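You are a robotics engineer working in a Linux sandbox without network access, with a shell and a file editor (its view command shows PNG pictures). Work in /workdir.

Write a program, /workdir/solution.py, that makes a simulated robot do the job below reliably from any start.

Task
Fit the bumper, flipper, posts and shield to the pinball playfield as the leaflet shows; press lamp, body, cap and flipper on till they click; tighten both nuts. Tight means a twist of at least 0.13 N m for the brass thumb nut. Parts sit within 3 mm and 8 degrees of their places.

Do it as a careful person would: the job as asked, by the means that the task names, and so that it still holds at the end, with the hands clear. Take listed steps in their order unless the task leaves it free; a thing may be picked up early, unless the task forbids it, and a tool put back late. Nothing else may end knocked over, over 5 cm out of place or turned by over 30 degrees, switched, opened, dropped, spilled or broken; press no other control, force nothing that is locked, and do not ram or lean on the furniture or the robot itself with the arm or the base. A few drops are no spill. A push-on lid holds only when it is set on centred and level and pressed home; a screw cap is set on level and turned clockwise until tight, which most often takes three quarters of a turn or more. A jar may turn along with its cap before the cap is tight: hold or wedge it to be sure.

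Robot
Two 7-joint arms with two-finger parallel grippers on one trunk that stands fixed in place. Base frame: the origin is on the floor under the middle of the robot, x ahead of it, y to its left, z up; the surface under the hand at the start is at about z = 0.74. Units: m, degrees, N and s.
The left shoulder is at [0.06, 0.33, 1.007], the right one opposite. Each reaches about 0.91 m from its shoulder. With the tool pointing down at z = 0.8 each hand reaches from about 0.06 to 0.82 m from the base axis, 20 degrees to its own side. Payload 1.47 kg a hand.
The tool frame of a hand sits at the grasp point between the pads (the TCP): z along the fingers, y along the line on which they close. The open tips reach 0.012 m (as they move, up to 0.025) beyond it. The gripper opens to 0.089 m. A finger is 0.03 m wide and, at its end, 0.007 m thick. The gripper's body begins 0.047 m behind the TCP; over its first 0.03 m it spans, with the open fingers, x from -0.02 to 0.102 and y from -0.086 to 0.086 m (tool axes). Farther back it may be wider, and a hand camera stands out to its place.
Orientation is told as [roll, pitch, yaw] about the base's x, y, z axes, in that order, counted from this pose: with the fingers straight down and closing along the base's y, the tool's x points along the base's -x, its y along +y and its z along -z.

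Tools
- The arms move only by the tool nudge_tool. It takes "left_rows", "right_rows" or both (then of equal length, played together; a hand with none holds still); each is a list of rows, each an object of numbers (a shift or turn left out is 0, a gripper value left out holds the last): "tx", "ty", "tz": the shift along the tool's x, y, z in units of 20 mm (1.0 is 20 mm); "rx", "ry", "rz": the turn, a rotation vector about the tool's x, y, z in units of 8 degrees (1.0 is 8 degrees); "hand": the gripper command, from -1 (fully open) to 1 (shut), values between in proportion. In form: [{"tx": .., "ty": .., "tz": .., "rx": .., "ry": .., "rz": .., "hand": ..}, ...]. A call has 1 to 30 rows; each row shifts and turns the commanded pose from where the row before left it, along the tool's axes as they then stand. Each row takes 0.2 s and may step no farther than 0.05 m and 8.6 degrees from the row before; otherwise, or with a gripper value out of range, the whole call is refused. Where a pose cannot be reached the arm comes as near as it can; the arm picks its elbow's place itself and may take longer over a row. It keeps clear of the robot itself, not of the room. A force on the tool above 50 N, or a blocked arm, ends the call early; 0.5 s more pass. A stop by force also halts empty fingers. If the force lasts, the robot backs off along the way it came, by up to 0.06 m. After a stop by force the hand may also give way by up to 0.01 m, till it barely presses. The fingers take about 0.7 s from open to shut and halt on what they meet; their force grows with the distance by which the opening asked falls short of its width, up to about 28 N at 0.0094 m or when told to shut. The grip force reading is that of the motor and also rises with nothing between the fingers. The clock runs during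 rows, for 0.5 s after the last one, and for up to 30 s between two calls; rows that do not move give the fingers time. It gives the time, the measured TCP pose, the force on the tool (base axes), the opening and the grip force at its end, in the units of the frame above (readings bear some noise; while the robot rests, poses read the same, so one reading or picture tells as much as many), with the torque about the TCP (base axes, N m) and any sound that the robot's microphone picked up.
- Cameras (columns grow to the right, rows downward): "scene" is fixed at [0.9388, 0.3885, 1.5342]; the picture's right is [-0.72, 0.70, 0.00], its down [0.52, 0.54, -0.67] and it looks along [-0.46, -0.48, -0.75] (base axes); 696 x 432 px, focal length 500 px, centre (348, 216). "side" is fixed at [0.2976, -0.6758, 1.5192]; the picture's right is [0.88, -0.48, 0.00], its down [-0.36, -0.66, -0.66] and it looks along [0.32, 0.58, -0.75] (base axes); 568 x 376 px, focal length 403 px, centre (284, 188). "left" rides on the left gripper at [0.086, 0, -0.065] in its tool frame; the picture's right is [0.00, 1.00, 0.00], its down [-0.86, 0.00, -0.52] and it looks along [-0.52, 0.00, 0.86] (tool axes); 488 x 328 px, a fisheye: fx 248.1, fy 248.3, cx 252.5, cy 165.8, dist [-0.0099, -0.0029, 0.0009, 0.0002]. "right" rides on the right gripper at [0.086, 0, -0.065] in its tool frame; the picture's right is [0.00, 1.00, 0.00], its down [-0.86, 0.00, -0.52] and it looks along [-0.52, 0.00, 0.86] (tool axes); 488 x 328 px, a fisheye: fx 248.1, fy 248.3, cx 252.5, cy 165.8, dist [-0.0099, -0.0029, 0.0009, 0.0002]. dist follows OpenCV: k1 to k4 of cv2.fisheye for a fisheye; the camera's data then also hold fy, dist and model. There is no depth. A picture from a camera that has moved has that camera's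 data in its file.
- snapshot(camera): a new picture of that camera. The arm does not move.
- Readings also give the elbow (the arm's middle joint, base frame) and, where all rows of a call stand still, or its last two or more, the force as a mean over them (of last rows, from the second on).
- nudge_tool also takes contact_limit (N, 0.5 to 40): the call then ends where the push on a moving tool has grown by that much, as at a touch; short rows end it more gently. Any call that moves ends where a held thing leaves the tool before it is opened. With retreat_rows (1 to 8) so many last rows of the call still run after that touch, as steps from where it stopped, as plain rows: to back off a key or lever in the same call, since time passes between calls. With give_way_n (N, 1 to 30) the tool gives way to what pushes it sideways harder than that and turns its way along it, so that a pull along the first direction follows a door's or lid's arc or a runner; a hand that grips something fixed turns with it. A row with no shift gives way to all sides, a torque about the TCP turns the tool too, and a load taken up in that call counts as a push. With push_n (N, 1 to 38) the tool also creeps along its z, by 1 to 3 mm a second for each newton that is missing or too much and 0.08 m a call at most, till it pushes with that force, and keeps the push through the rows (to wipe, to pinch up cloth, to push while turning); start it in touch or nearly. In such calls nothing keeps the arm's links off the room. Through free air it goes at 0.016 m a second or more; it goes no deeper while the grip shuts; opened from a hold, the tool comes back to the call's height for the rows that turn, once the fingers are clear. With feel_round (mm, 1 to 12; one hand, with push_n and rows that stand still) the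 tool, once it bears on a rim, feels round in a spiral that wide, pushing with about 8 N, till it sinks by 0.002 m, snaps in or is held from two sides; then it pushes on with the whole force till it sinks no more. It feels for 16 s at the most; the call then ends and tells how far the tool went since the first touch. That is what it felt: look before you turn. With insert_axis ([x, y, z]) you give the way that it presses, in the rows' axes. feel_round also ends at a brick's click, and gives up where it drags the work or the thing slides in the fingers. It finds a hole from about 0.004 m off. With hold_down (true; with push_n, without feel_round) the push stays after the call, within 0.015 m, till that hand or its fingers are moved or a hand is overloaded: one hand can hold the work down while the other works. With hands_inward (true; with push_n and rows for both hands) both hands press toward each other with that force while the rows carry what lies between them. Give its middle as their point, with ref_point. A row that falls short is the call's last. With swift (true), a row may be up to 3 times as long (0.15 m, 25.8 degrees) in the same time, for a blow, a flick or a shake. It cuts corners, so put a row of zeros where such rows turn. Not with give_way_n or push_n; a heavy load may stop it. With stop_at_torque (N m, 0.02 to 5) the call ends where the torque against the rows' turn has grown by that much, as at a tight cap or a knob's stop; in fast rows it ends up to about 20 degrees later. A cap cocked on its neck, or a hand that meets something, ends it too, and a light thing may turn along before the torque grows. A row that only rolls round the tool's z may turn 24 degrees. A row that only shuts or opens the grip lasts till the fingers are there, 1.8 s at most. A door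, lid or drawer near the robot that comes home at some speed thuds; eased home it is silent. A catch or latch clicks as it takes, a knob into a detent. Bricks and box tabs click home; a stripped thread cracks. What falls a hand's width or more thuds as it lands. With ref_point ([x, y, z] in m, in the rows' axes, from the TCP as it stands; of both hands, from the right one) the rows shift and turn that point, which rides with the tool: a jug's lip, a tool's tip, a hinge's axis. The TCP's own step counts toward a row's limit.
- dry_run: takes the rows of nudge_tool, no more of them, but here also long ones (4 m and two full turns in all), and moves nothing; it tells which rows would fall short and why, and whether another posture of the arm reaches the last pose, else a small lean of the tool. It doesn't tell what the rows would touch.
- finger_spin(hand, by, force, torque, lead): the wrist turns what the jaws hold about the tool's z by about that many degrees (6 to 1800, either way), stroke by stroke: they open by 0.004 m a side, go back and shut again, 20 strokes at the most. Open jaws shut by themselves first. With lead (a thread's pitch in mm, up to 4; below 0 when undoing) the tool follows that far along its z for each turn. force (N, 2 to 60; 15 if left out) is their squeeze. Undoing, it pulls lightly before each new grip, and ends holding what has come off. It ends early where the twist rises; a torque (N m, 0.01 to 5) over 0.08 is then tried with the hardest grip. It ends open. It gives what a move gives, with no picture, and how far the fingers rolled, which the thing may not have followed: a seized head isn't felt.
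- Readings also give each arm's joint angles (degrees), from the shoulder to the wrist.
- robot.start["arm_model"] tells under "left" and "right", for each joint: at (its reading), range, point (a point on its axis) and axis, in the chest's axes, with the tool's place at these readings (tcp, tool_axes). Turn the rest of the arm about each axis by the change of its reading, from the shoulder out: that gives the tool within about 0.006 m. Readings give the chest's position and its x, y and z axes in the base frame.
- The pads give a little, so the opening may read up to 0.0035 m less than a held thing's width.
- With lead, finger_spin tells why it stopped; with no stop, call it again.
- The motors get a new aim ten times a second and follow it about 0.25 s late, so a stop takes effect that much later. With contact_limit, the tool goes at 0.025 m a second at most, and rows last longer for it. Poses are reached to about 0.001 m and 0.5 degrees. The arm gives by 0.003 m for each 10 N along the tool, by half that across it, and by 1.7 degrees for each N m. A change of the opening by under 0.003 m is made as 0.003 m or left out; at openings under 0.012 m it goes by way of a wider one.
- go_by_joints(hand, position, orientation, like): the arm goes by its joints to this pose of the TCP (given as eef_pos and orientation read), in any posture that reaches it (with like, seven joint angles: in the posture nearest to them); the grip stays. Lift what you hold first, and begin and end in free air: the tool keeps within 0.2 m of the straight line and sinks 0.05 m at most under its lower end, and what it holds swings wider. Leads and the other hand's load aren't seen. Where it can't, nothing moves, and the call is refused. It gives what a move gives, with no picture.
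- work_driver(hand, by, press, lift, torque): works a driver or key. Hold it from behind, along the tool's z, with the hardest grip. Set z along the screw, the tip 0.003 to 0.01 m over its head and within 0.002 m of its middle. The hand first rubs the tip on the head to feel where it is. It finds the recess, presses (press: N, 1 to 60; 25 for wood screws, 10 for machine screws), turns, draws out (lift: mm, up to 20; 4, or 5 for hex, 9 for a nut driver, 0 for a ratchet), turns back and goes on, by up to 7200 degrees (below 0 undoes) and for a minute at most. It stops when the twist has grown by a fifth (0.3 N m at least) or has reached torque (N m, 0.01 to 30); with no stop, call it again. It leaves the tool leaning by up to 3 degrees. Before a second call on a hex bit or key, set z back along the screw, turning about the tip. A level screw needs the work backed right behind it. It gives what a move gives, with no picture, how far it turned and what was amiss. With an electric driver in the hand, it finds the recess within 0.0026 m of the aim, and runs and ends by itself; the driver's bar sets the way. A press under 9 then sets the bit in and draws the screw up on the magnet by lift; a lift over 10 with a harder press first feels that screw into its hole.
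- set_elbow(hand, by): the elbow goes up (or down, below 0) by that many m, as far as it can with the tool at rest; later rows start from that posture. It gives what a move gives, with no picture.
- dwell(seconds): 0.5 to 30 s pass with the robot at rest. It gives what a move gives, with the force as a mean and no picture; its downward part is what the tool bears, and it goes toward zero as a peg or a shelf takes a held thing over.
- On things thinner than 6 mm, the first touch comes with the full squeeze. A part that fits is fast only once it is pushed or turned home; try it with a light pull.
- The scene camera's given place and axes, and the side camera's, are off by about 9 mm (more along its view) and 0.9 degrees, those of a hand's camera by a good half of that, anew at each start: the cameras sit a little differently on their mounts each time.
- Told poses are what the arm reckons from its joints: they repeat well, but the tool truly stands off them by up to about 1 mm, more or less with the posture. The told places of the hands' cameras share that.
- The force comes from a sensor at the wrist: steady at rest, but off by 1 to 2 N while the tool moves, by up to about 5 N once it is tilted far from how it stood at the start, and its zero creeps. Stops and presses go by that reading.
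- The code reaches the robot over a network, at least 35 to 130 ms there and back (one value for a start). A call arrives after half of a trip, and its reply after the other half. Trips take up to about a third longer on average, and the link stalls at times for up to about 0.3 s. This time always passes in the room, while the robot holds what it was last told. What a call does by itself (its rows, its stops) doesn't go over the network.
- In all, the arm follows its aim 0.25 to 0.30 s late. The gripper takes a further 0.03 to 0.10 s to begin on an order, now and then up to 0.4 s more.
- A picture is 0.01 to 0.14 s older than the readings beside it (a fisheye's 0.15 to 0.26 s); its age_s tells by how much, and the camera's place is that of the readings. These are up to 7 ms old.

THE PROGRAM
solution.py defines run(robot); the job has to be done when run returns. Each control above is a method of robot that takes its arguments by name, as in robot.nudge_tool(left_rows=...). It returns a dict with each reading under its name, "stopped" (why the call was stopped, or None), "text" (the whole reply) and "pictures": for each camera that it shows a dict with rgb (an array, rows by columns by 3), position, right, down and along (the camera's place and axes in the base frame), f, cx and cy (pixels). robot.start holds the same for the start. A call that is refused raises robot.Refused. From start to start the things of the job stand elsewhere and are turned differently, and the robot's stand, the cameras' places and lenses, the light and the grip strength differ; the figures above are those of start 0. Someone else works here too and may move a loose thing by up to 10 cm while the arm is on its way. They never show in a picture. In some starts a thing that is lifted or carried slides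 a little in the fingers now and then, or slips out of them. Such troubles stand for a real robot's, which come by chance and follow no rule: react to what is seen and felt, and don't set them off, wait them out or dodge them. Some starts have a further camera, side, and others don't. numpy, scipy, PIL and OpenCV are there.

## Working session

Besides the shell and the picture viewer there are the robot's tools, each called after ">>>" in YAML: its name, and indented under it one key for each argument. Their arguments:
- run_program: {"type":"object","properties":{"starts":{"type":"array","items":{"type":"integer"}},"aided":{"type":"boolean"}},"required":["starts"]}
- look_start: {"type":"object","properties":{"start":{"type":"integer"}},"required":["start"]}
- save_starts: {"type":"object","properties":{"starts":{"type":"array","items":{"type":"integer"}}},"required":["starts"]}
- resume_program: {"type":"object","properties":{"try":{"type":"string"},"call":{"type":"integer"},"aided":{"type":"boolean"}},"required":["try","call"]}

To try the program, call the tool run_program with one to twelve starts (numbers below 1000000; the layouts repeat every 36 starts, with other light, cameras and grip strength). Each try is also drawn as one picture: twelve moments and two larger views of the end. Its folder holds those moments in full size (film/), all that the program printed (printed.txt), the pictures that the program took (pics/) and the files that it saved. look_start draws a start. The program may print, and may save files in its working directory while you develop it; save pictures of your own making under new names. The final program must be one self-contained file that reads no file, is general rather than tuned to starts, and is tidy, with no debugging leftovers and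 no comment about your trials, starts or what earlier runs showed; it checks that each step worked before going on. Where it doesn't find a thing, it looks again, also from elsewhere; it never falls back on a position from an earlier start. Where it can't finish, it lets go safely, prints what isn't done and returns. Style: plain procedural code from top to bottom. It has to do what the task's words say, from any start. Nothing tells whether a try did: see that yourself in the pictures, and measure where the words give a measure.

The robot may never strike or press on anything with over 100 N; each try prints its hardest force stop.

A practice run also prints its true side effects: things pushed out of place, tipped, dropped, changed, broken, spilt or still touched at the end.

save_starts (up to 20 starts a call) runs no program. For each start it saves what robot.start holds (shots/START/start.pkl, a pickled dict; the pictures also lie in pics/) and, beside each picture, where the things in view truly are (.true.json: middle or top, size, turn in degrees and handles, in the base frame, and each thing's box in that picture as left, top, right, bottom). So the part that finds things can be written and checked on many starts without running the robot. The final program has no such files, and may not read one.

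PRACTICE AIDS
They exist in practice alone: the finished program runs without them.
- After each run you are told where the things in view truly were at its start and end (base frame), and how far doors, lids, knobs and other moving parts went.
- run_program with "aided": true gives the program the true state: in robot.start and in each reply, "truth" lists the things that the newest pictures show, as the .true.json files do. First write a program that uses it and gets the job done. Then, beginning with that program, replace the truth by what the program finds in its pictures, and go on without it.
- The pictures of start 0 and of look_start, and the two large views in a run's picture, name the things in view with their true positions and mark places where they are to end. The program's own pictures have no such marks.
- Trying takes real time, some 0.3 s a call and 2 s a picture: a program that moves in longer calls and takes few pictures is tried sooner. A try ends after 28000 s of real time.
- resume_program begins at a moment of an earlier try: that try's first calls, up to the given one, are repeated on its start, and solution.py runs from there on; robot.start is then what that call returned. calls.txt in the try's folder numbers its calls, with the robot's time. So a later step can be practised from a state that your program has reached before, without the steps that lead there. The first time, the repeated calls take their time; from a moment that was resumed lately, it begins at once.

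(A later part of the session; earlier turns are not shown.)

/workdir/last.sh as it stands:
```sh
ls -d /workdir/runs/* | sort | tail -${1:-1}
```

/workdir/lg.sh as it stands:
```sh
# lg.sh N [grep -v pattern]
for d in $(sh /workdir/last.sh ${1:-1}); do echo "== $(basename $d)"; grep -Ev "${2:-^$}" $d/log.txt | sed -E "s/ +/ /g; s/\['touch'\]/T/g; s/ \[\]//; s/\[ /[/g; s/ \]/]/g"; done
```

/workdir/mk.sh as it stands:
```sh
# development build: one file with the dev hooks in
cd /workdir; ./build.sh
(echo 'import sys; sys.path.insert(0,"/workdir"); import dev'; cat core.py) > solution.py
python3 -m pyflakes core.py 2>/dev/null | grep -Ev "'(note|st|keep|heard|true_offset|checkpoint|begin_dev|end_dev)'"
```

```bash
cd /workdir; cat src/j_hand.py src/k_run.py; cat t25.py; cat vw.py; cat tr.py; cat build.sh
```

```text
# ---------------------------------------------------------------- taking and setting down

def sink_to(job, arm, pose, heights):
    """Comes down over a pose by stages, each of which makes up for the sideways miss of the one before."""
    miss = np.zeros(2)
    for height in heights:
        glide(job, arm, shift(*-miss, height) @ pose, step=0.01)
        miss += 0.7 * (tool_now(job, arm) - pose)[:2, 3]
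    return shift(*-miss) @ pose


def touch_down(job, arm, pose):
    return glide(job, arm, pose, 0.002, contact_limit=3)


def lift(job, arm, height):
    glide(job, arm, shift(z=height) @ arm.aim)


def bear_down(job, arm, rest, push):
    """One step toward pushing straight down with a force; rest is the force that is read in free air."""
    force = reading(job, arm, "force") - rest
    glide(job, arm, shift(*0.27 * MM * force[:2], 0.5 * MM * (force[2] - push)) @ arm.aim, 0.002)
    return (reading(job, arm, "force") - rest)[2]


def holding(job, arm):
    return arm.held is not None and gap_now(job, arm) > 0.0015 and abs(gap_now(job, arm) - arm.held.hold.width) < 0.004


def let_go(job, arm):
    part, arm.held = arm.held, None
    part.pose = tool_now(job, arm) @ part.in_hand
    set_opening(job, arm, part.hold.opening)


def take(job, plan):
    """Picks a part up as planned; False if it isn't there or doesn't stay in the fingers."""
    arm, part, hold = plan.arm, plan.part, plan.hold
    set_opening(job, arm, hold.opening)
    if not travel(job, arm, raised(plan.start @ hold.tool), plan.relief):
        return False
    glide(job, arm, shift(z=0.045) @ plan.start @ hold.tool)
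    view = look(job, arm)
    score, part.pose = sight([view], part.name, [plan.start], 0.008, 0.001)
    note("   resight", round(score, 2), untwist(inverse(plan.start) @ part.pose).round(1)) #dev
    keep(job, "pre", view, part) #dev
    if score > KINDS[part.name].least + 0.1:
        glide(job, arm, sink_to(job, arm, part.pose @ hold.tool, (0.03,)), 0.004, contact_limit=5)
        if job.state["stopped"]: st(job, arm, "down") #dev
        set_opening(job, arm, 0)
        part.hold, part.in_hand = hold, inverse(tool_now(job, arm)) @ part.pose
        part.in_hand[1, 3] -= apply(part.in_hand, hold.point)[1]
        arm.held = part
        if not holding(job, arm):
            st(job, arm, "grip") #dev
            let_go(job, arm)
    lift(job, arm, raised(plan.start @ hold.tool)[2, 3] - arm.aim[2, 3])
    return holding(job, arm)


def set_down(job, arm, pose, relief):
    """Lays the held part on the table."""
    tool = pose @ inverse(arm.held.in_hand)
    if not travel(job, arm, raised(tool), relief) or not holding(job, arm):
        return False
    glide(job, arm, shift(z=0.02) @ tool)
    touch_down(job, arm, shift(z=-0.003) @ tool)
    st(job, arm, "set down") #dev
    part, kept = arm.held, holding(job, arm)
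    let_go(job, arm)
    part.pose = resting(part.name, middle_of(part), heading(pose[:, 2]) + 90 if pose[2, 2] < 0.99 else heading(pose[:, 0]), tilt_of(pose))
    glide(job, arm, raised(tool))
    return kept


def see_in_hand(job, arm, view):
    """Finds how the held part sits in the fingers; it may have turned or slid down between them."""
    part, shape = arm.held, SHAPES[arm.held.name]
    mounted(view, arm.mount, fingers=False)
    pose = view.tool @ part.in_hand
    about = upright(*apply(pose, part.hold.point), heading(view.tool[:, 1]) + 90)
    long = KINDS[part.name].period > 0
    turns = itertools.product((0,), (0, 4, -4, 8, -8, 12, -12), (0, 3, -3)) if long else [(0, 0, 0)]
    guesses = [about @ twist((0, 0, 0, *angles)) @ inverse(about) @ pose for angles in turns]
    guesses.sort(key=lambda guess: -edge_scores(view, shape, guess)[0])
    slack = (1, 0.6, 0.4, 1, 4, 2) if long else (0.5, 0.3, 0.3, 0.3, 0.5, 0.3)
    score, fitted = max((fit_shape([view], shape, pose, slack, about, guess) for guess in guesses[:3]),
                        key=lambda fit: fit[0])
    note("   inhand", round(score, 2), untwist(inverse(about) @ fitted @ inverse(pose) @ about).round(1), true_offset(job, part.name, pose, about)) #dev
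    part.pose, part.in_hand = fitted, inverse(view.tool) @ fitted
    keep(job, "hov", view, part, nominal=pose, about=about) #dev
    return score


def feel_way(job, arm, rest):
    """Lets the held part feel round for its pin, and eases off again."""
    nudge(job, arm, [{}] * 3, push_n=6, feel_round=3.5, insert_axis=(-UP @ arm.aim[:3, :3]).tolist())
    st(job, arm, "feel") #dev
    for _ in range(5):
        if np.linalg.norm(reading(job, arm, "force") - rest) > 1.2:
            bear_down(job, arm, rest, 0.3)
    arm.aim = tool_now(job, arm)


def set_on(job, plan, step):
    """Threads the held part onto its pin and lowers it to its seat."""
    arm, part = plan.arm, plan.part
    seat = shift(z=-step.drop) @ inverse(job.board) @ plan.goal
    enough = NUT_RUN + 1.6 * MM if step.name == "nut" else step.drop + 1.5 * MM
    if not travel(job, arm, raised(plan.goal @ plan.hold.tool), plan.relief):
        return False
    for _ in range(3):
        if not holding(job, arm):
            return False
        glide(job, arm, shift(z=max(step.rise + 0.01, 0.025)) @ job.board @ seat @ inverse(part.in_hand))
        view = look(job, arm)
        if not follow_board(job, view) or not holding(job, arm):
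            return False
        see_in_hand(job, arm, view)
        end = sink_to(job, arm, job.board @ seat @ inverse(part.in_hand), step.rise + np.array((0.007, 0.003)))
        rest = reading(job, arm, "force")
        for felt in range(3):
            touch_down(job, arm, shift(z=end[2, 3] - arm.aim[2, 3] + max(step.drop - 0.001, 0) - 0.002) @ arm.aim)
            st(job, arm, "touch") #dev
            if not holding(job, arm) or tool_now(job, arm)[2, 3] - end[2, 3] < enough:
                return holding(job, arm)
            if felt < 2:
                feel_way(job, arm, rest)
        lift(job, arm, end[2, 3] + step.rise + 0.01 - arm.aim[2, 3])
    return False


# ---------------------------------------------------------------- pressing and tightening

MOST_PUSH = 43
NUT_RUN = 5.3 * MM
NUT_PITCH = 0.85 * MM
NUT_TWIST = 0.19


def press_home(job, step):
    """Presses a seated part with the fingertips, ever harder, until it clicks."""
    opening = 0.044 if step.name == "body" else 0.0
    relief = make_relief(job, step.part)
    top = apply(step.seat, (0, 0, SHAPES[step.name].points[:, 2].max() + MM))
    angles = list(itertools.product(range(0, 360, 15), (0, 12, 24, 36)))
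    tools = np.array([tool_pose(top, azimuth, tilt) @ shift(0.0145 * (tilt > 0), 0, -tip_reach(opening))
                      for azimuth, tilt in angles])
    arm, tool = easiest(job, relief, shift(z=0.005) @ job.board @ tools, opening, np.array(angles)[:, 1] / 6)
    if arm is None or not travel(job, arm, raised(tool), make_relief(job)):
        return False
    tool = inverse(job.board) @ shift(z=-0.005) @ tool
    set_opening(job, arm, opening)
    glide(job, arm, shift(z=0.03) @ job.board @ tool)
    if not follow_board(job, look(job, arm)):
        return False
    tool = sink_to(job, arm, job.board @ tool, (0.012, 0.006))
    rest = reading(job, arm, "force")
    touched = touch_down(job, arm, shift(z=-0.005) @ tool)
    st(job, arm, "top") #dev
    start, push = arm.aim, 0.0
    for _ in range(24 if touched and tool_now(job, arm)[2, 3] - tool[2, 3] < 0.003 else 0):
        if job.clicked or push > MOST_PUSH - 2:
            break
        push = bear_down(job, arm, rest, min(push + 4.5, MOST_PUSH))
        st(job, arm, "push") #dev
    glide(job, arm, start, 0.003)
    st(job, arm, "eased") #dev
    lift(job, arm, 0.05)
    return job.clicked


def screw(job, arm, axis, angle, pitch=0.0, pace=8, **options):
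    """Turns the hand clockwise round an upright axis, sinking by the pitch for each turn."""
    count = int(abs(angle) / pace - 1e-6) + 1
    row = frame(axis) @ upright(0, 0, -pitch * angle / count / 360, -angle / count) @ frame(-axis)
    stopped = nudge(job, arm, rows_between(arm.aim, row @ arm.aim, 1, pace + 0.1) * count, **options)
    aim = np.linalg.matrix_power(row, count) @ arm.aim
    arm.aim = tool_now(job, arm) if stopped else aim
    return angle - (heading(arm.aim[:, 1]) - heading(aim[:, 1]) + 60) % 360 + 60


def twist_now(job, arm, axis):
    lever = reading(job, arm, "eef_pos") - axis
    return (reading(job, arm, "ft_torque") + np.cross(lever, reading(job, arm, "force")))[2]


def tighten(job, plan):
    """Runs the held nut down its stud stroke by stroke and twists it tight; the hand ends open."""
    arm, nut = plan.arm, plan.part
    axis = apply(arm.aim, apply(nut.in_hand, nut.hold.point) * (1, 0, 1))
    opening = nut.hold.width + 0.007
    yaws = np.arange(-240, 241, 8)
    tools = np.array([frame(axis) @ turn("z", -yaw) @ frame(-axis) @ arm.aim for yaw in yaws])
    barred = yaws[~np.isfinite(efforts(arm, plan.relief, tools, hand_points(opening)))]
    first = max([-128, *barred[barred < 0]]) + 8
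    last = min([first + 248, *barred[barred > 0]]) - 8
    note("   strokes", first, last) #dev
    at = turned = twist = 0.0
    while twist < NUT_TWIST and turned < 1.5 * 360 * NUT_RUN / NUT_PITCH:
        pitch = NUT_PITCH * (turned < 360 * NUT_RUN / NUT_PITCH)
        stroke = screw(job, arm, axis, last - at, pitch, stop_at_torque=0.08)
        snug = job.state["stopped"]
        at, turned = at + stroke, turned + max(stroke, 20)
        st(job, arm, f"stroke {turned:.0f} {twist_now(job, arm, axis):.3f}") #dev
        set_opening(job, arm, opening)
        at += screw(job, arm, axis, first - at, pace=20, swift=True)
        rest = twist_now(job, arm, axis)
        set_opening(job, arm, 0)
        while snug and twist < NUT_TWIST and at < min(first + 40, last):
            at += screw(job, arm, axis, 2.5)
            twist = twist_now(job, arm, axis) - rest
            note(f"     twist {at - first:.1f} {twist:.3f}", reading(job, arm, "force")) #dev
    return twist >= NUT_TWIST and turned > 0.7 * 360 * NUT_RUN / NUT_PITCH


# ---------------------------------------------------------------- the job

def loose_parts(job, name):
    return [part for part in job.parts if part.name == name and all(part is not step.part for step in job.steps)]


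def fit_part(job, step):
    """One go at bringing a part to its seat; what goes astray is looked for again."""
    if step.name == "ring":
        for part in loose_parts(job, "ring"):
            forget(job, part)
            look_closer(job, "ring", [middle_of(part)])
    if not loose_parts(job, step.name):
        find_again(job, step.name, [])
    plan = plan_step(job, step, loose_parts(job, step.name))
    if plan is None:
        note(step.name, "NO PLAN") #dev
        return False
    arm, part = plan.arm, plan.part
    note(step.name, arm.name, "direct" if plan.direct else "STAGE", round(plan.cost, 1), "tilts", round(180 - tilt_of(plan.start @ plan.hold.tool)), round(180 - tilt_of(plan.goal @ plan.hold.tool)), "t", job.state["clock"]) #dev
    job.clicked = False
    placed = take(job, plan) and (set_on(job, plan, step) if plan.direct else set_down(job, arm, plan.goal, plan.relief))
    if placed and plan.direct:
        step.done = tighten(job, plan) if step.name == "nut" else not step.click
        let_go(job, arm)
        lift(job, arm, 0.05)
        step.part = part
        view = look(job, arm)
        follow_board(job, view)
        keep(job, "post", view, part) #dev
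        note("   seated", round(likeness([view], part.name, part.pose), 2), true_offset(job, part.name, part.pose, part.pose)) #dev
    elif not placed:
        note("   LOST", gap_now(job, arm)) #dev
        if holding(job, arm):
            set_down(job, arm, plan.start, plan.relief)
        arm.held = None
    lift(job, arm, max(CARRY_Z - arm.aim[2, 3], 0))
    if not placed:
        forget(job, part)
        find_again(job, step.name, [np.r_[arm.aim[:2, 3], TABLE_Z]])
    return True


def carry_out(job, step):
    """Does one step of the leaflet; False if it can't be done."""
    for _ in range(6):
        if step.part is None and not fit_part(job, step):
            break
        if step.part is not None and step.click:
            step.done = press_home(job, step)
        if step.part is not None:
            break
    return step.done


def run(robot):
    arms = {hand: make_arm(robot.start, hand) for hand in HANDS}
    job = SimpleNamespace(robot=robot, state=robot.start, settled=False, clicked=False, arms=arms, steps=leaflet_steps(),
                          board=None, parts=[], leaflets=[], clutter=np.zeros((0, 3)),
                          table=np.ones(plane_grid(WORK_LOW, WORK_HIGH, MAP_STEP).shape[:2], np.uint8))
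    begin_dev(job) #dev
    for arm in arms.values():
        arm.aim = tool_now(job, arm)
    if find_board(job):
        survey(job)
        for step in job.steps:
            checkpoint(job) #dev
            if not carry_out(job, step):
                note("FAILED", step.name) #dev
                if step.name not in ("spring", "skirt", "ring", "lamp", "body", "cap", "flipper"): #dev
                    break #dev
        for arm in arms.values():
            travel(job, arm, park_pose(arm), make_relief(job))
    undone = [step.name for step in job.steps if not step.done]
    print("Not done: " + ", ".join(undone) if undone else "All parts are fitted.")
    end_dev(job) #dev
from dev import *
st0=pickle.load(open('shots/0/start.pkl','rb'))
for s in map(int,sys.argv[1:]):
    job=pickle.load(open(f'v/job{s}.pkl','rb')); job.arms={h:make_arm(st0,h) for h in HANDS}; job.steps=leaflet_steps()
    out=[]
    for sp in job.steps:
        for k in range(3):
            c=loose_parts(job,sp.name); t0=time.time()
            pl=plan_step(job,sp,c)
            if pl is None: out.append(f'{sp.name}:NONE({time.time()-t0:.0f}s)'); break
            a=pl.start@pl.hold.tool; b=pl.goal@pl.hold.tool
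            if pl.cost>3.7 or not pl.direct: out.append(f'{sp.name}:{"" if pl.direct else "STAGE "}{pl.arm.name[0]} {pl.cost:.1f} {np.degrees(np.arcsin(a[2,0])):.0f}/{np.degrees(np.arcsin(b[2,0])):.0f}({time.time()-t0:.0f}s)')
            if pl.direct: sp.part=pl.part; pl.part.pose=job.board@sp.seat; break
            pose=pl.goal; pl.part.pose=resting(sp.name,apply(pose,KINDS[sp.name].middle),heading(pose[:, 2]) + 90 if pose[2, 2] < 0.99 else heading(pose[:, 0]), tilt_of(pose))
    print(s,'; '.join(out),flush=True)
from dev import *
# vw.py run patterns...
d=sys.argv[1] if '/' in sys.argv[1] else sorted(glob.glob(f'runs/{sys.argv[1]}'))[-1]
ims=[]
for pat in sys.argv[2:]:
    for f in sorted(glob.glob(f'{d}/{pat}.pkl')):
        v=load(f)
        if os.environ.get('RAW') or not hasattr(v,'part'):
            im=v.rgb.astype(np.uint8)[...,::-1].copy(); label(im,os.path.basename(f)[:-4]); ims.append(im)
        else: ims.append(overlay(v,SHAPES[v.name],v.part,int(os.environ.get('PX',320)),half=float(os.environ.get('HALF',0)) or None,text=os.path.basename(f)[:-4]))
mont(ims,int(os.environ.get('COLS',4)))
import json,glob
def truth(s):
    T={}
    for f in glob.glob(f'/workdir/shots/{s}/pics/*.true.json'):
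        for t in json.load(open(f))['things']:
            T[(t['name'],tuple(t['centre']))]=t
    return list(T.values())
cd /workdir; cat src/[a-y]_*.py > core.py
```

View /workdir/start0/pics/000_scene.png

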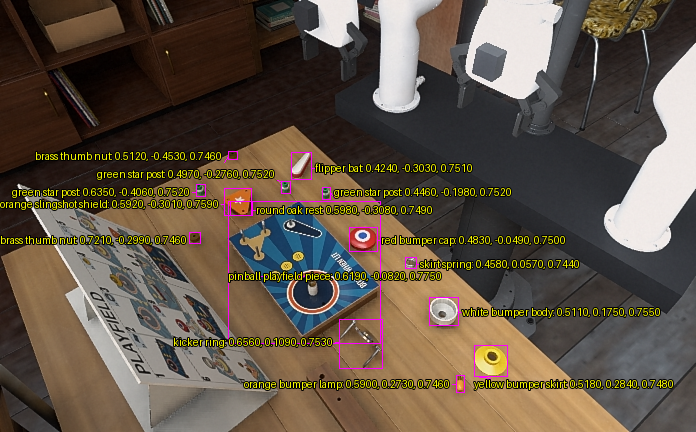

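```bash
cd /workdir; sh mk.sh
```

```text
(no output)
```

>>> run_program:
  starts: [0,3]
  aided: true

```text
start 0: the program ran to its end; ended at 1003 s after 599 calls; force stops 0; side effects: none; picture: runs/015_start0/film.png
truly, at the start (base frame, m): pinball playfield piece middle [0.619, -0.082, 0.775], turned -98.0 degrees; skirt spring middle [0.458, 0.057, 0.744], turned 70.0 degrees; yellow bumper skirt middle [0.518, 0.284, 0.748], turned 152.0 degrees; kicker ring middle [0.656, 0.109, 0.753], turned -97.0 degrees; green star post middle [0.446, -0.198, 0.752], turned -137.0 degrees; green star post middle [0.635, -0.406, 0.752], turned 50.0 degrees; green star post middle [0.497, -0.276, 0.752], turned -151.0 degrees; orange slingshot shield middle [0.592, -0.301, 0.759], turned -91.0 degrees; orange bumper lamp middle [0.59, 0.273, 0.746], turned -146.0 degrees; white bumper body middle [0.511, 0.175, 0.755], turned 91.0 degrees; red bumper cap middle [0.483, -0.049, 0.75], turned 17.0 degrees; flipper bat middle [0.424, -0.303, 0.751], turned -8.0 degrees; brass thumb nut middle [0.721, -0.299, 0.746], turned -143.0 degrees; brass thumb nut middle [0.512, -0.453, 0.746], turned -28.0 degrees; round oak rest middle [0.598, -0.308, 0.749], turned -91.0 degrees
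truly, at the end (base frame, m): pinball playfield piece middle [0.618, -0.079, 0.775], turned -100.0 degrees; skirt spring middle [0.65, -0.012, 0.778], turned 45.0 degrees; yellow bumper skirt middle [0.65, -0.012, 0.785], turned 127.0 degrees; kicker ring middle [0.648, -0.011, 0.782], turned 80.0 degrees; green star post middle [0.66, -0.196, 0.786], turned -132.0 degrees; green star post middle [0.666, -0.146, 0.786], turned 85.0 degrees; green star post middle [0.618, -0.183, 0.786], turned -132.0 degrees; orange slingshot shield middle [0.644, -0.168, 0.799], turned -100.0 degrees; white bumper body middle [0.65, -0.012, 0.811], turned 65.0 degrees; red bumper cap middle [0.65, -0.012, 0.83], turned 22.0 degrees; flipper bat middle [0.561, -0.136, 0.787], turned -98.0 degrees; brass thumb nut middle [0.661, -0.196, 0.809], turned -172.0 degrees; brass thumb nut middle [0.618, -0.183, 0.807], turned -38.0 degrees
Not done: nut

start 3: the program ran to its end; ended at 817 s after 509 calls; force stops 0; side effects: none; picture: runs/015_start3/film.png
truly, at the start (base frame, m): pinball playfield piece middle [0.508, 0.243, 0.775], turned -15.0 degrees; skirt spring middle [0.417, 0.061, 0.744], turned 143.0 degrees; yellow bumper skirt middle [0.411, 0.563, 0.748], turned -94.0 degrees; kicker ring middle [0.627, 0.628, 0.762], turned 64.0 degrees; green star post middle [0.638, 0.026, 0.752], turned -14.0 degrees; green star post middle [0.709, 0.068, 0.752], turned -91.0 degrees; green star post middle [0.486, 0.052, 0.752], turned 4.0 degrees; orange slingshot shield middle [0.562, -0.021, 0.759], turned -80.0 degrees; orange bumper lamp middle [0.33, 0.526, 0.746], turned -12.0 degrees; white bumper body middle [0.494, 0.459, 0.755], turned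 -173.0 degrees; red bumper cap middle [0.407, 0.431, 0.75], turned -72.0 degrees; flipper bat middle [0.464, -0.024, 0.751], turned -27.0 degrees; brass thumb nut middle [0.447, -0.159, 0.746], turned 45.0 degrees; brass thumb nut middle [0.64, 0.081, 0.746], turned -157.0 degrees; round oak rest middle [0.569, -0.026, 0.749], turned -80.0 degrees; cracked player middle [0.458, 0.716, 0.75], turned -82.0 degrees
truly, at the end (base frame, m): pinball playfield piece middle [0.497, 0.24, 0.775], turned -14.0 degrees; skirt spring middle [0.432, 0.277, 0.778], turned 172.0 degrees; yellow bumper skirt middle [0.432, 0.277, 0.785], turned -138.0 degrees; kicker ring middle [0.432, 0.275, 0.782], turned -14.0 degrees; green star post middle [0.568, 0.282, 0.786], turned -1.0 degrees; green star post middle [0.617, 0.274, 0.786], turned -90.0 degrees; green star post middle [0.6, 0.233, 0.786], turned 20.0 degrees; orange slingshot shield middle [0.588, 0.259, 0.799], turned -14.0 degrees; white bumper body middle [0.544, 0.238, 0.789], turned 63.0 degrees; red bumper cap middle [0.438, 0.264, 0.82], turned -103.0 degrees; flipper bat middle [0.55, 0.18, 0.787], turned -14.0 degrees; brass thumb nut middle [0.6, 0.233, 0.809], turned -116.0 degrees; brass thumb nut middle [0.64, 0.081, 0.746], turned -157.0 degrees; cracked player middle [0.458, 0.716, 0.75], turned -82.0 degrees; red player middle [0.362, 0.823, 0.75], turned -82.0 degrees
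Not done: body, cap, nut, nut
```

```bash
cd /workdir; sh lg.sh 2 "found|push|twist " | cut -c1-220
```

```text
== 015_start0
board 0.7015
calib left 6 [1.1 0.5 2.7 -0.2 -0. -0.1]
calib right 6 [-0.7 4.9 -10.1 0.1 0.1 -0.6]
spring right direct 3.4 tilts 0 0 t 85.5
 resight 0.67 [0.8 -0.3 0. -0. 0. 0.]
 board 357 0.98 [0.2 0. 0.2 0. 0.1 -0.1]
 inhand 0.56 [-0.2 -0.1 -0.2 0. -0.4 -0.] true [0.6 -0.2 0.4] tilt 0
 touch [-72.3 19.5 18.5] F [-0.4 -0.1 0.2] op 0.0216 T
 feel [-71.9 19.6 -0.4] F [0. -0.1 0.5] op 0.0216 ['the right tool went since the first touch: [-0.0005, -0.0004, -0.0186]', 'stopped in row 3 (right hand): it sank and bears again, or is held from two sides; the command
 touch [-72. 19.7 -0.4] F [-0.1 -0.1 0.5] op 0.0216 T
 board 360 0.99 [-0.4 0.3 -0.2 -0. 0.1 -0.]
 seated 0.29 true [0.1 0.5 -0.6] tilt 0
skirt left direct 2.1 tilts 0 0 t 143.6
 resight 0.88 [0.5 -0.3 -0. -0.1 0. 0.]
 board 418 0.88 [0.4 0.5 0.2 0. 0.1 0.1]
 inhand 0.58 [0.4 -0.3 -0.2 0. 0.2 -0.] true [-0.2 -0.4 -0.1] tilt 0
 touch [-72.1 20.5 2.2] F [0.1 0.3 0.3] op 0.0256 T
 board 475 0.95 [-0.3 -0.1 -0.1 0. 0.1 -0.]
 seated 0.65 true [0. 0.2 -0.6] tilt 0
ring right direct 4.4 tilts 36 21 t 184.4
 resight 0.71 [0.4 -0.2 0.3 0.4 -0.2 -0.1]
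 refused [44.6 37.7 -1.2 80.5 -39.6 43.9 -105.3] [33. 29. -2. 90. -17. 46. 51.]
 board 353 0.83 [-0.1 -0.7 0. 0. 0.1 -0.1]
 inhand 0.66 [-0.1 -0.1 -0.3 0.6 -0.9 -1.5] true [0.8 0.3 0.4] tilt 1
 touch [-72. 20.4 -14.4] F [0.6 0.3 0.] op 0.0742 T
 board 406 0.92 [-0.1 -0.1 0.1 -0. 0.1 0.]
 seated 0.25 true [0.4 -1.1 -0.1] tilt 7
lamp left direct 5.6 tilts 0 90 t 235.7
 resight 0.65 [1.3 -0. -0.2 -0. -5.3 0.]
 refused [5. 15.2 0.6 104.7 -0.1 60.1 35.6] [2. 53. 8. 78. 84. 87. -131.]
 board 205 0.9 [0.1 0.8 -0.1 0.1 -0. 0.1]
 inhand 0.3 [0.4 0. 0.2 -0. 0. 0.] true [0.2 -0. 0.] tilt 1
 touch [-71.6 20.1 31.5] F [-1.2 0.3 -0.1] op 0.013 T
 feel [-71.2 20.2 28.3] F [-4.8 -0.7 7.] op 0.013 ['the left tool went since the first touch: [0.0005, 0.0, -0.0034]']
 touch [-71.4 20.1 28.3] F [-0.9 0.2 0.2] op 0.013 T
 board 168 0.84 [-0.5 -0.4 -0. 0. -0. -0.5]
 seated 0.22 true [0.4 -0.1 1.2] tilt 0
 board 442 0.89 [0.3 0.3 0.1 0. 0.1 0.]
 top [-72.5 19.8 51.2] F [0.1 0. -0.2] op 0.0 T
 !! 198 ['stopped in row 2 (left hand): the arm was blocked; the commanded pose is now the measured one']
 eased [-73.1 20. 50.2] F [0.1 -0.2 0.3] op 0.0 ['stops so far: 1']
body right direct 1.3 tilts 0 0 t 322.4
 resight 0.86 [0.2 -0.3 -0.1 0.1 0. -0.]
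 board 324 0.79 [-0.1 -0.1 0.1 -0. 0.1 -0.1]
 inhand 0.72 [-0.2 -0.5 0.2 0.1 0.1 0.] true [0.3 -0.1 0.3] tilt 0
 touch [-71.9 19.8 21.8] F [0. -0.1 0.2] op 0.0475 ['stops so far: 1', 'touch']
 board 380 0.87 [-0.1 -0.2 -0.1 0. 0.1 0.]
 seated 0.72 true [0.1 -0.2 1.2] tilt 0
 board 362 0.88 [0. -0.1 0.1 -0. 0.1 -0.]
 top [-72. 20.6 52.2] F [0. 0. 0.7] op 0.0446 ['stops so far: 1', 'touch']
 !! 240 ['stopped in row 7 (right hand): the held thing left the tool; the commanded pose is now the measured one']
 eased [-71.4 19.5 51.6] F [-0.3 -0.3 0.4] op 0.0443 ['stops so far: 1', 'stopped in row 7 (right hand): the held thing left the tool; the commanded pose is now the measured one']
cap left direct 1.3 tilts 0 0 t 376.2
 resight 0.88 [0.1 0.1 0.1 -0.1 -0. 0.]
 board 414 0.79 [0. 0.6 0. 0. 0.1 0.1]
 inhand 0.85 [0.2 0.1 0.2 0.1 0.5 0.] true [0.1 0. -0.4] tilt 0
 touch [-72. 20.3 47.3] F [0.1 0. 0.3] op 0.0562 ['stops so far: 1', 'touch']
 board 440 0.83 [-0.1 -0.2 -0.1 0. 0.1 0.]
 seated 0.86 true [0.2 -0.4 0.5] tilt 0
 board 435 0.84 [0.1 -0.1 -0.1 0. 0.1 0.]
 top [-72.3 20.3 67.3] F [0.2 -0.2 -0.1] op 0.0 ['stops so far: 1', 'touch']
 eased [-72.7 20.2 66.7] F [0.1 -0.2 -0.2] op 0.0 ['stops so far: 1']
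flipper right direct 1.8 tilts 0 0 t 423.4
 resight 0.87 [0.5 0.2 0. 0. -0. 0.]
 board 267 0.83 [0.1 -0.4 0.2 0. 0. -0.1]
 inhand 0.77 [-0.3 -0.2 0.2 -0.1 -0.1 -0.1] true [0.2 0.4 0.3] tilt 0
 touch [87.6 -34. 14.] F [-0.3 -0.4 0.1] op 0.0241 ['stops so far: 1', 'touch']
 feel [80.4 -41.6 2.6] F [-4. -5.4 7.2] op 0.0241 ['the right tool went since the first touch: [-0.0065, 0.0084, 0.0]', 'stops so far: 1']
 touch [80.2 -41.8 2.9] F [0.3 -0.8 0.5] op 0.0241 ['stops so far: 1', 'touch']
 board 315 0.82 [-6.6 -4.7 -0.3 -0. 0.1 -1.6]
 seated 0.8 true [-0.7 1. 0.1] tilt 3
 board 280 0.75 [0.5 -0.3 0. -0. -0. 0.1]
 top [87.7 -33.4 24.2] F [0.2 -0.4 0.7] op 0.0 ['stops so far: 1', 'touch']
 eased [88. -33.9 25.2] F [0.4 -0.4 0.5] op 0.0 ['stops so far: 1']
post right direct 1.8 tilts 0 0 t 494.4
 resight 0.72 [0.3 0.3 0. 0. -0. 0.]
 board 370 0.82 [0.1 0. -0.2 -0.1 0. -0.1]
 inhand 0.4 [-0. 0.1 0.1 -0.1 0.3 -0.] true [-1. 0.1 -0.4] tilt 0
 touch [57.6 59.2 0.1] F [0.3 -0.4 0.8] op 0.0148 ['stops so far: 1', 'touch']
 board 376 0.81 [0. 0. 0.3 -0.1 0. -0.]
 seated 0.55 true [-0.1 0.4 -0.1] tilt 0
post right direct 1.9 tilts 0 0 t 523.8
 resight 0.75 [0.1 0.2 0. 0. -0. 0.]
 board 370 0.79 [-0. -0. 0. -0.1 0. 0.1]
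 inhand 0.44 [0. -0.2 0.2 -0.1 -0.2 -0.] true [-0.1 -0.4 0.2] tilt 0
 touch [102.1 18.3 -0.2] F [-0.1 -0.3 0.8] op 0.0148 ['stops so far: 1', 'touch']
 board 365 0.78 [-0.1 0. -0.1 -0.1 0. -0.]
 seated 0.53 true [0.2 -0.3 -0.] tilt 0
post right direct 1.9 tilts 0 0 t 551.7
 resight 0.0 [-6.4 3.1 0. -0. 0. 0.]
 LOST 0.0295
post right direct 2.2 tilts 0 0 t 567.8
 resight 0.77 [0. -0.2 0. 0. 0. 0.]
 board 406 0.82 [-0.1 0. -0.3 -0. 0. -0.]
 inhand 0.39 [0.3 -0.2 0. -0.1 -0.2 -0.] true [0.1 -0.2 -0.2] tilt 0
 touch [107.9 62. 0.1] F [0.2 -0.1 0.8] op 0.0148 ['stops so far: 1', 'touch']
 board 386 0.8 [0. 0.1 0. -0.1 0. -0.]
 seated 0.51 true [0.4 -0.5 0.2] tilt 0
shield right direct 3.2 tilts 0 0 t 600.4
 resight 0.82 [0.2 -0.1 0. 0. -0. -0.2]
 board 158 0.64 [-0. 0.1 0.2 0. 0. -0.]
 inhand 0.82 [-0.1 0.1 0.4 -0.2 -0.1 0.2] true [-0.1 0.7 0.5] tilt 1
 touch [89.5 46.5 24.1] F [-0.1 0. 0.6] op 0.0626 ['stops so far: 1', 'touch']
 board 176 0.68 [-0. -0. 0.1 0. 0. 0.]
 seated 0.72 true [-0.2 0.4 -0.6] tilt 0
nut right direct 2.1 tilts 0 0 t 629.8
 resight 0.7 [0.3 -0.2 0. -0. -0. 0.]
 board 378 0.78 [0.1 -0.2 -0.1 -0.1 0. 0.]
 inhand 0.57 [0.3 0.1 -0.2 0. 0. -0.] true [0.3 -0.2 0.4] tilt 0
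 touch [102. 18.2 31.7] F [-0.1 0.1 0.5] op 0.0191 ['stops so far: 1', 'touch']
 strokes -120 120
 stroke 120 0.020 [102.2 18.3 31.4] F [-0.4 0. 0.3] op 0.0191 ['stops so far: 1']
 stroke 360 -0.010 [101.9 18.3 31.] F [0. 0.1 0.1] op 0.0202 ['stops so far: 1']
 stroke 600 0.020 [102. 18.3 31.1] F [0.2 0.3 0.] op 0.0194 ['stops so far: 1']
 stroke 840 0.030 [102.3 18.5 30.9] F [0.2 0.6 -0.1] op 0.0191 ['stops so far: 1']
 stroke 1080 0.000 [102.5 18.2 31.] F [0.5 -0.2 -0.1] op 0.0202 ['stops so far: 1']
 stroke 1320 0.010 [102.5 18.3 31.2] F [-1.4 -0.4 0.4] op 0.0194 ['stops so far: 1']
 stroke 1560 -0.010 [102.2 18.7 31.2] F [-0.5 -0.4 0.] op 0.0191 ['stops so far: 1']
 stroke 1800 -0.000 [102.3 18.4 31.5] F [-0.7 -0.2 -0.1] op 0.0202 ['stops so far: 1']
 stroke 2040 -0.010 [101.9 18.7 31.1] F [0.1 0.1 -0.3] op 0.0194 ['stops so far: 1']
 !! 478 ['stopped in row 15 (right hand): the torque grew by the amount asked; the commanded pose is now the measured on']
 stroke 2154 -0.070 [102.2 17.9 31.6] F [-0.9 0.1 -0.2] op 0.0191 ['stops so far: 1', 'stopped in row 15 (right hand): the torque grew by the amount asked; the commanded pose is now the measured one']
 board 193 0.73 [0.4 0.4 -0. 0. 0. -0.]
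 seated 0.68 true [-0.2 -0.6 -0.5] tilt 0
nut right direct 2.8 tilts 10 10 t 778.8
 resight 0.79 [0.1 -0.6 0. -0. 0. 0.]
 board 364 0.78 [0.1 -0.2 0.1 -0. 0. 0.]
 inhand 0.58 [-0.2 -0. -0. 0.1 0.1 -0.] true [-0.1 0.2 0.2] tilt 0
 touch [107.7 62.2 33.8] F [-0.7 0. -0.5] op 0.0202 ['stops so far: 1', 'touch']
 strokes -120 120
 stroke 120 -0.002 [108.4 61.7 34.3] F [-0.3 0.3 -0.5] op 0.0202 ['stops so far: 1']
 stroke 360 -0.029 [109.1 62.3 33.9] F [-0.9 2.1 -0.6] op 0.0202 ['stops so far: 1']
 stroke 600 -0.004 [109.2 62.5 34.4] F [-0.6 0.5 -0.6] op 0.0191 ['stops so far: 1']
 stroke 840 0.022 [109.3 64.2 34.8] F [1.1 2.6 -0.5] op 0.0194 ['stops so far: 1']
 stroke 1080 0.027 [109.8 64.7 35.4] F [1.6 2.6 -0.5] op 0.0202 ['stops so far: 1']
 stroke 1320 0.009 [110. 65.8 35.5] F [-0.3 1.6 -0.4] op 0.0191 ['stops so far: 1']
 !! 537 ['stopped in row 8 (right hand): the held thing left the tool; the commanded pose is now the measured one']
 stroke 1383 0.031 [109.4 66.7 38.] F [-1.1 0.1 0.7] op 0.0 ['stops so far: 1', 'stopped in row 8 (right hand): the held thing left the tool; the commanded pose is now the measured one']
 stroke 1583 0.011 [105.5 57.2 38.5] F [-0.2 -0.1 -0.6] op 0.0 ['stops so far: 1']
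 stroke 1823 0.030 [104.7 57.9 39.2] F [0. 0. -0.7] op 0.0 ['stops so far: 1']
 stroke 2063 0.020 [104.6 57.1 39.8] F [0. 0. -0.5] op 0.0 ['stops so far: 1']
 stroke 2303 0.024 [104.2 57.4 40.] F [-0.2 -0.5 -0.4] op 0.0 ['stops so far: 1']
 stroke 2543 0.020 [103.5 57.8 39.9] F [0. 0. -0.6] op 0.0 ['stops so far: 1']
 stroke 2783 0.001 [102.5 57.5 40.5] F [-0.1 -0.1 -0.6] op 0.0 ['stops so far: 1']
 stroke 3023 0.020 [101.9 57.4 41.] F [0. 0. -0.6] op 0.0 ['stops so far: 1']
 stroke 3263 0.012 [101.9 58.1 41.7] F [-0.1 -0.3 -0.7] op 0.0 ['stops so far: 1']
 stroke 3503 -0.009 [100.7 57.7 41.5] F [-0.2 0. -0.7] op 0.0 ['stops so far: 1']
 board 128 0.67 [2.4 3.3 -0.2 0. 0. 0.5]
 seated 0.45 true [0.1 0.5 1.7] tilt 0
FAILED nut
END ['nut'] clock 1003.4 real 1283 cpu 60
== 015_start3
board 0.7253
calib left 6 [1.1 1.9 5.6 0.1 0.3 0.2]
calib right 6 [1.4 0.8 -4. -0.2 -0.3 0.]
spring left direct 3.6 tilts 0 0 t 83.5
 resight 0.75 [-0.6 -0.6 -0. -0. -0. -0.]
 board 306 0.88 [-0.1 -0.7 0.1 0. 0.1 0.1]
 inhand 0.51 [0.1 -0.1 -0. 0. -0.1 -0.] true [1.5 -0.2 0.4] tilt 0
 touch [-72.5 20. 18.8] F [-0.1 0.4 0.1] op 0.0217 T
 feel [-72.5 20.1 -0.6] F [-0.1 -0.1 0.4] op 0.0217 ['the left tool went since the first touch: [-0.0006, 0.0002, -0.0192]', 'stopped in row 3 (left hand): it sank and bears again, or is held from two sides; the commande
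 touch [-72.2 20.2 -0.7] F [-0.5 0.1 2.4] op 0.0217
 board 334 0.92 [0.1 0.1 0. -0. 0.1 0.]
 seated 0.22 true [0.8 -0.2 -0.7] tilt 0
skirt left direct 2.3 tilts 0 0 t 131.7
 resight 0.84 [-0.5 0. 0. -0.1 -0. 0.]
 board 282 0.85 [0.1 -0.1 0. -0. 0. 0.]
 inhand 0.59 [0.2 0. -0.1 -0.1 0.4 0.] true [0.8 -0.2 0.2] tilt 0
 touch [-71.9 20.4 2.7] F [-0.4 -0.1 0.] op 0.0248 T
 board 326 0.93 [-0. 0.1 0.1 -0. 0. 0.]
 seated 0.7 true [0.7 -0.2 -0.7] tilt 0
ring left direct 1.4 tilts 0 1 t 171.0
 resight 0.62 [-0. -0.7 -0. -1.2 -0. -0.2]
 board 298 0.84 [-0. 0.1 -0. -0. 0.1 -0.]
 inhand 0.63 [-0.3 0.1 -0.1 0. -0. 0.1] true [0.8 -0.3 0.4] tilt 0
 touch [-71.7 20.4 -14.4] F [0.3 0. 0.2] op 0.056 T
 board 320 0.85 [-0. -0.2 -0. -0. 0. 0.]
 seated 0.57 true [0.8 -0.2 -0.] tilt 0
lamp left direct 6.2 tilts 0 90 t 203.2
 resight 0.0 [-3.8 -0. -7.7 -0. 0.4 -0.]
 LOST 0.0273
lamp left direct 6.1 tilts 0 90 t 227.8
 resight 0.54 [0.4 -0. -0.4 -0. -0.2 -0.]
 refused [-28.5 -8.5 0.3 133.4 0.1 55.2 141.1] [-25. 42. 3. 96. 46. 122. -150.]
 board 144 0.9 [-0.8 -0.1 -0.7 0. 0. -0.2]
 inhand 0.47 [0.2 -0.1 0. -0.1 -0.1 -0.] true [0.5 0.1 0.2] tilt 0
 touch [-71.6 19.9 28.7] F [0.9 -0.6 0.6] op 0.0123 T
 board 102 0.77 [0.4 -0. -0.3 -0. 0. 0.2]
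 seated 0.26 true [0. 0.6 2.] tilt 0
 board 323 0.88 [0.5 0.1 0.7 0. 0. 0.1]
 top [-71.5 19.9 51.3] F [-0.2 0.2 0.2] op 0.0 T
 eased [-71.9 19.8 52.1] F [-0.1 -0.2 -0.3] op 0.0 ['heard: snap']
body left direct 1.5 tilts 0 0 t 289.5
 resight 0.88 [0.1 0.2 -0. 0. 0. -0.]
 board 308 0.83 [0.4 0.2 0.2 -0. 0. -0.]
 inhand 0.74 [-0.1 0. 0.2 -0. 0.1 0.] true [0. -0.6 0.4] tilt 0
 touch [-72.2 20. 22.1] F [-0.3 0.3 0.3] op 0.0479 T
 board 315 0.84 [-0.3 -0.3 0. 0. 0. 0.]
 seated 0.75 true [0.7 0. 1.2] tilt 0
 board 312 0.83 [0.1 0.1 -0.2 0. 0. -0.]
 top [-71.7 20.1 52.8] F [-0.2 0. 0.7] op 0.0448 T
 eased [-70.7 19.9 54.5] F [-0.2 -0.2 -0.5] op 0.0476
FAILED body
cap left direct 1.6 tilts 0 0 t 358.4
 resight 0.9 [-0.4 0.2 0.1 -0.1 -0. 0.]
 board 297 0.79 [-3.1 -0. -0. 0. 0. 0.3]
 inhand 0.83 [-0.1 0.1 0.3 -0.1 0.6 0.] true [0.6 0.3 0.2] tilt 0
 touch [-72.1 19.2 44.9] F [0.6 0.1 0.7] op 0.056
 board 312 0.82 [-0.2 0.1 0.1 0. 0. 0.]
 seated 0.75 true [0.1 -0.7 -1.4] tilt 0
 board 314 0.83 [-0.1 0.1 -0. 0. 0. 0.]
 top [-72.1 19.4 64.2] F [0.2 0. 0.2] op 0.0 T
 eased [-72.2 19.6 64.4] F [-0.1 -0.2 0.5] op 0.0
FAILED cap
flipper left direct 1.6 tilts 0 0 t 406.4
 resight 0.86 [0.8 -0.5 0. 0. 0. 0.2]
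 board 246 0.68 [0.1 -0.3 -0.3 -0. -0. 0.]
 inhand 0.66 [0.3 0. 0.5 -0.1 0.1 -0.3] true [1.2 0.3 0.3] tilt 0
 touch [88.2 -34.2 3.6] F [0. 0.1 0.3] op 0.0241 T
 board 288 0.76 [-0. 0.1 -0.1 -0. 0. -0.]
 seated 0.8 true [-0.2 -0.1 0.3] tilt 3
 board 201 0.75 [0.1 -0.1 -0.1 -0. -0. -0.]
 top [88.4 -34. 24.6] F [0.2 -0.1 0.6] op 0.0 T
 eased [87.4 -34.5 24.3] F [0.1 -0.1 0.] op 0.0
post left direct 1.9 tilts 0 0 t 457.1
 resight 0.79 [-0.1 0.3 0. 0. -0. -0.]
 board 160 0.66 [0.2 -0.1 0.7 0. 0. 0.1]
 inhand 0.48 [0.2 -0.1 0.1 0. -0.3 0.] true [-0. -0.3 0.1] tilt 0
 touch [58.1 57.7 8.8] F [-0.1 -0.2 0.5] op 0.0147 T
 feel [57.5 57.7 7.1] F [-2.4 1.1 7.9] op 0.0147 ['the left tool went since the first touch: [-0.0006, 0.0002, -0.0007]']
 touch [56.8 58.1 7.3] F [0.6 0. 0.4] op 0.0147 T
 feel [51.8 54.3 -0.2] F [0.5 -0.2 0.4] op 0.0147 ['the left tool went since the first touch: [-0.006, -0.0021, -0.0074]', 'stopped in row 3 (left hand): it sank and bears again, or is held from two sides; the commanded 
 touch [52. 54.3 -0.2] F [0.4 -0.1 0.2] op 0.0147 T
 board 225 0.72 [-6.1 -4.3 -0.1 -0.1 -0. 0.7]
 seated 0.54 true [0.7 0.2 -0.4] tilt 0
post left direct 1.9 tilts 0 0 t 515.0
 resight 0.77 [0.4 0.4 0. 0. -0. -0.]
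 board 113 0.6 [0.1 -0. -0.2 -0. 0. -0.]
 inhand 0.44 [0.1 -0. 0.2 -0. -0.2 -0.] true [-0.3 -0.2 0.2] tilt 0
 touch [102.2 18.3 -0.2] F [0.3 -0.4 0.5] op 0.0147 T
 board 133 0.61 [-0.1 0.2 -0.1 -0. 0. -0.]
 seated 0.54 true [-0.4 0.2 -0.1] tilt 0
post left direct 2.2 tilts 10 10 t 544.3
 resight 0.79 [0.5 0.1 0. 0. -0. 0.]
 board 127 0.69 [0.1 -0.3 0.4 -0. 0. -0.]
 inhand 0.46 [0.2 -0.1 0.1 -0.1 -0.2 -0.] true [-0.2 -0.2 0.2] tilt 0
 touch [109.1 62.5 -0.3] F [-0.2 0. 1.8] op 0.0147
 board 127 0.66 [0.3 0.3 -0. -0.1 0. -0.]
 seated 0.53 true [0.7 0.4 -0.4] tilt 0
shield left direct 3.0 tilts 0 0 t 575.5
 resight 0.66 [-0.3 -0.1 0. 0. 0. 0.1]
 board 117 0.4 [0. -0. 0.1 -0. -0. 0.1]
 inhand 0.72 [-0.6 -0.1 -0.1 -0.7 0.1 -0.1] true [0.2 -0.3 0.1] tilt 0
 touch [89.4 45.7 33.4] F [-0.2 -0.2 -0.1] op 0.0626 T
 feel [89.2 46. 23.4] F [0.1 0.3 0.4] op 0.0626 ['the left tool went since the first touch: [-0.0002, 0.0002, -0.0101]', 'stopped in row 3 (left hand): it sank and bears again, or is held from two sides; the commanded po
 touch [89.4 45.7 23.4] F [-0.3 0.2 1.9] op 0.0626
 board 273 0.7 [-0.3 0. -0.3 -0.1 -0. -0.]
 seated 0.7 true [0.7 -0.4 -0.8] tilt 0
nut left direct 2.1 tilts 0 0 t 606.0
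 resight 0.72 [-0.1 0. 0. -0. -0. 0.]
 board 102 0.52 [0.1 0. 0.1 -0. 0. 0.]
 inhand 0.52 [-0.6 0.1 0.2 0. 0.1 0.] true [-0. -0.2 0.7] tilt 0
 touch [101.6 18.3 33.5] F [-0.3 -0.1 -0.4] op 0.0189 T
 strokes -120 120
 stroke 120 -0.000 [101.8 17.9 33.4] F [-0.1 0.1 -0.4] op 0.0189
 stroke 360 -0.001 [101.7 17.6 33.5] F [-0.5 0.3 0.] op 0.0199
 stroke 600 0.001 [101.5 17.9 33.2] F [1. 0. -0.1] op 0.0199
 stroke 840 -0.010 [101.5 17.3 33.] F [0.1 -0.1 -0.3] op 0.0192
 stroke 1080 0.026 [100.3 17.2 33.] F [-2.7 0.2 -0.2] op 0.0199
 stroke 1320 0.017 [101. 17.7 33.5] F [0.5 2.9 -0.3] op 0.0199
 stroke 1560 -0.020 [100.8 17.4 33.2] F [-0.1 0.1 -0.3] op 0.0189
 !! 470 ['stopped in row 1 (left hand): the held thing left the tool; the commanded pose is now the measured one']
 stroke 1800 0.000 [100.9 17.4 35.5] F [0. -0.2 -0.4] op 0.0
 stroke 2040 0.010 [100.4 16.9 35.7] F [-0.3 -0.2 -0.3] op 0.0
 stroke 2280 0.010 [100.8 16.7 35.5] F [0.1 0.2 -0.2] op 0.0
 stroke 2520 0.010 [99.6 16.4 35.4] F [-0.2 0. -0.4] op 0.0
 stroke 2760 0.009 [99.9 16.5 35.5] F [-0.2 0.1 -0.1] op 0.0
 stroke 3000 0.000 [99.8 15.8 35.5] F [-0.2 -0.3 -0.6] op 0.0
 stroke 3240 0.021 [99.8 15.7 35.9] F [0. -0.3 -0.3] op 0.0
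 stroke 3480 0.010 [99.3 15.7 35.4] F [-0.1 -0.1 -0.3] op 0.0
 board 326 0.68 [-1.4 -1.2 -0.4 -0.1 0. -0.1]
 seated 0.67 true [-0. 0.3 1.6] tilt 0
FAILED nut
END ['body', 'cap', 'nut', 'nut'] clock 816.6 real 953 cpu 35
```

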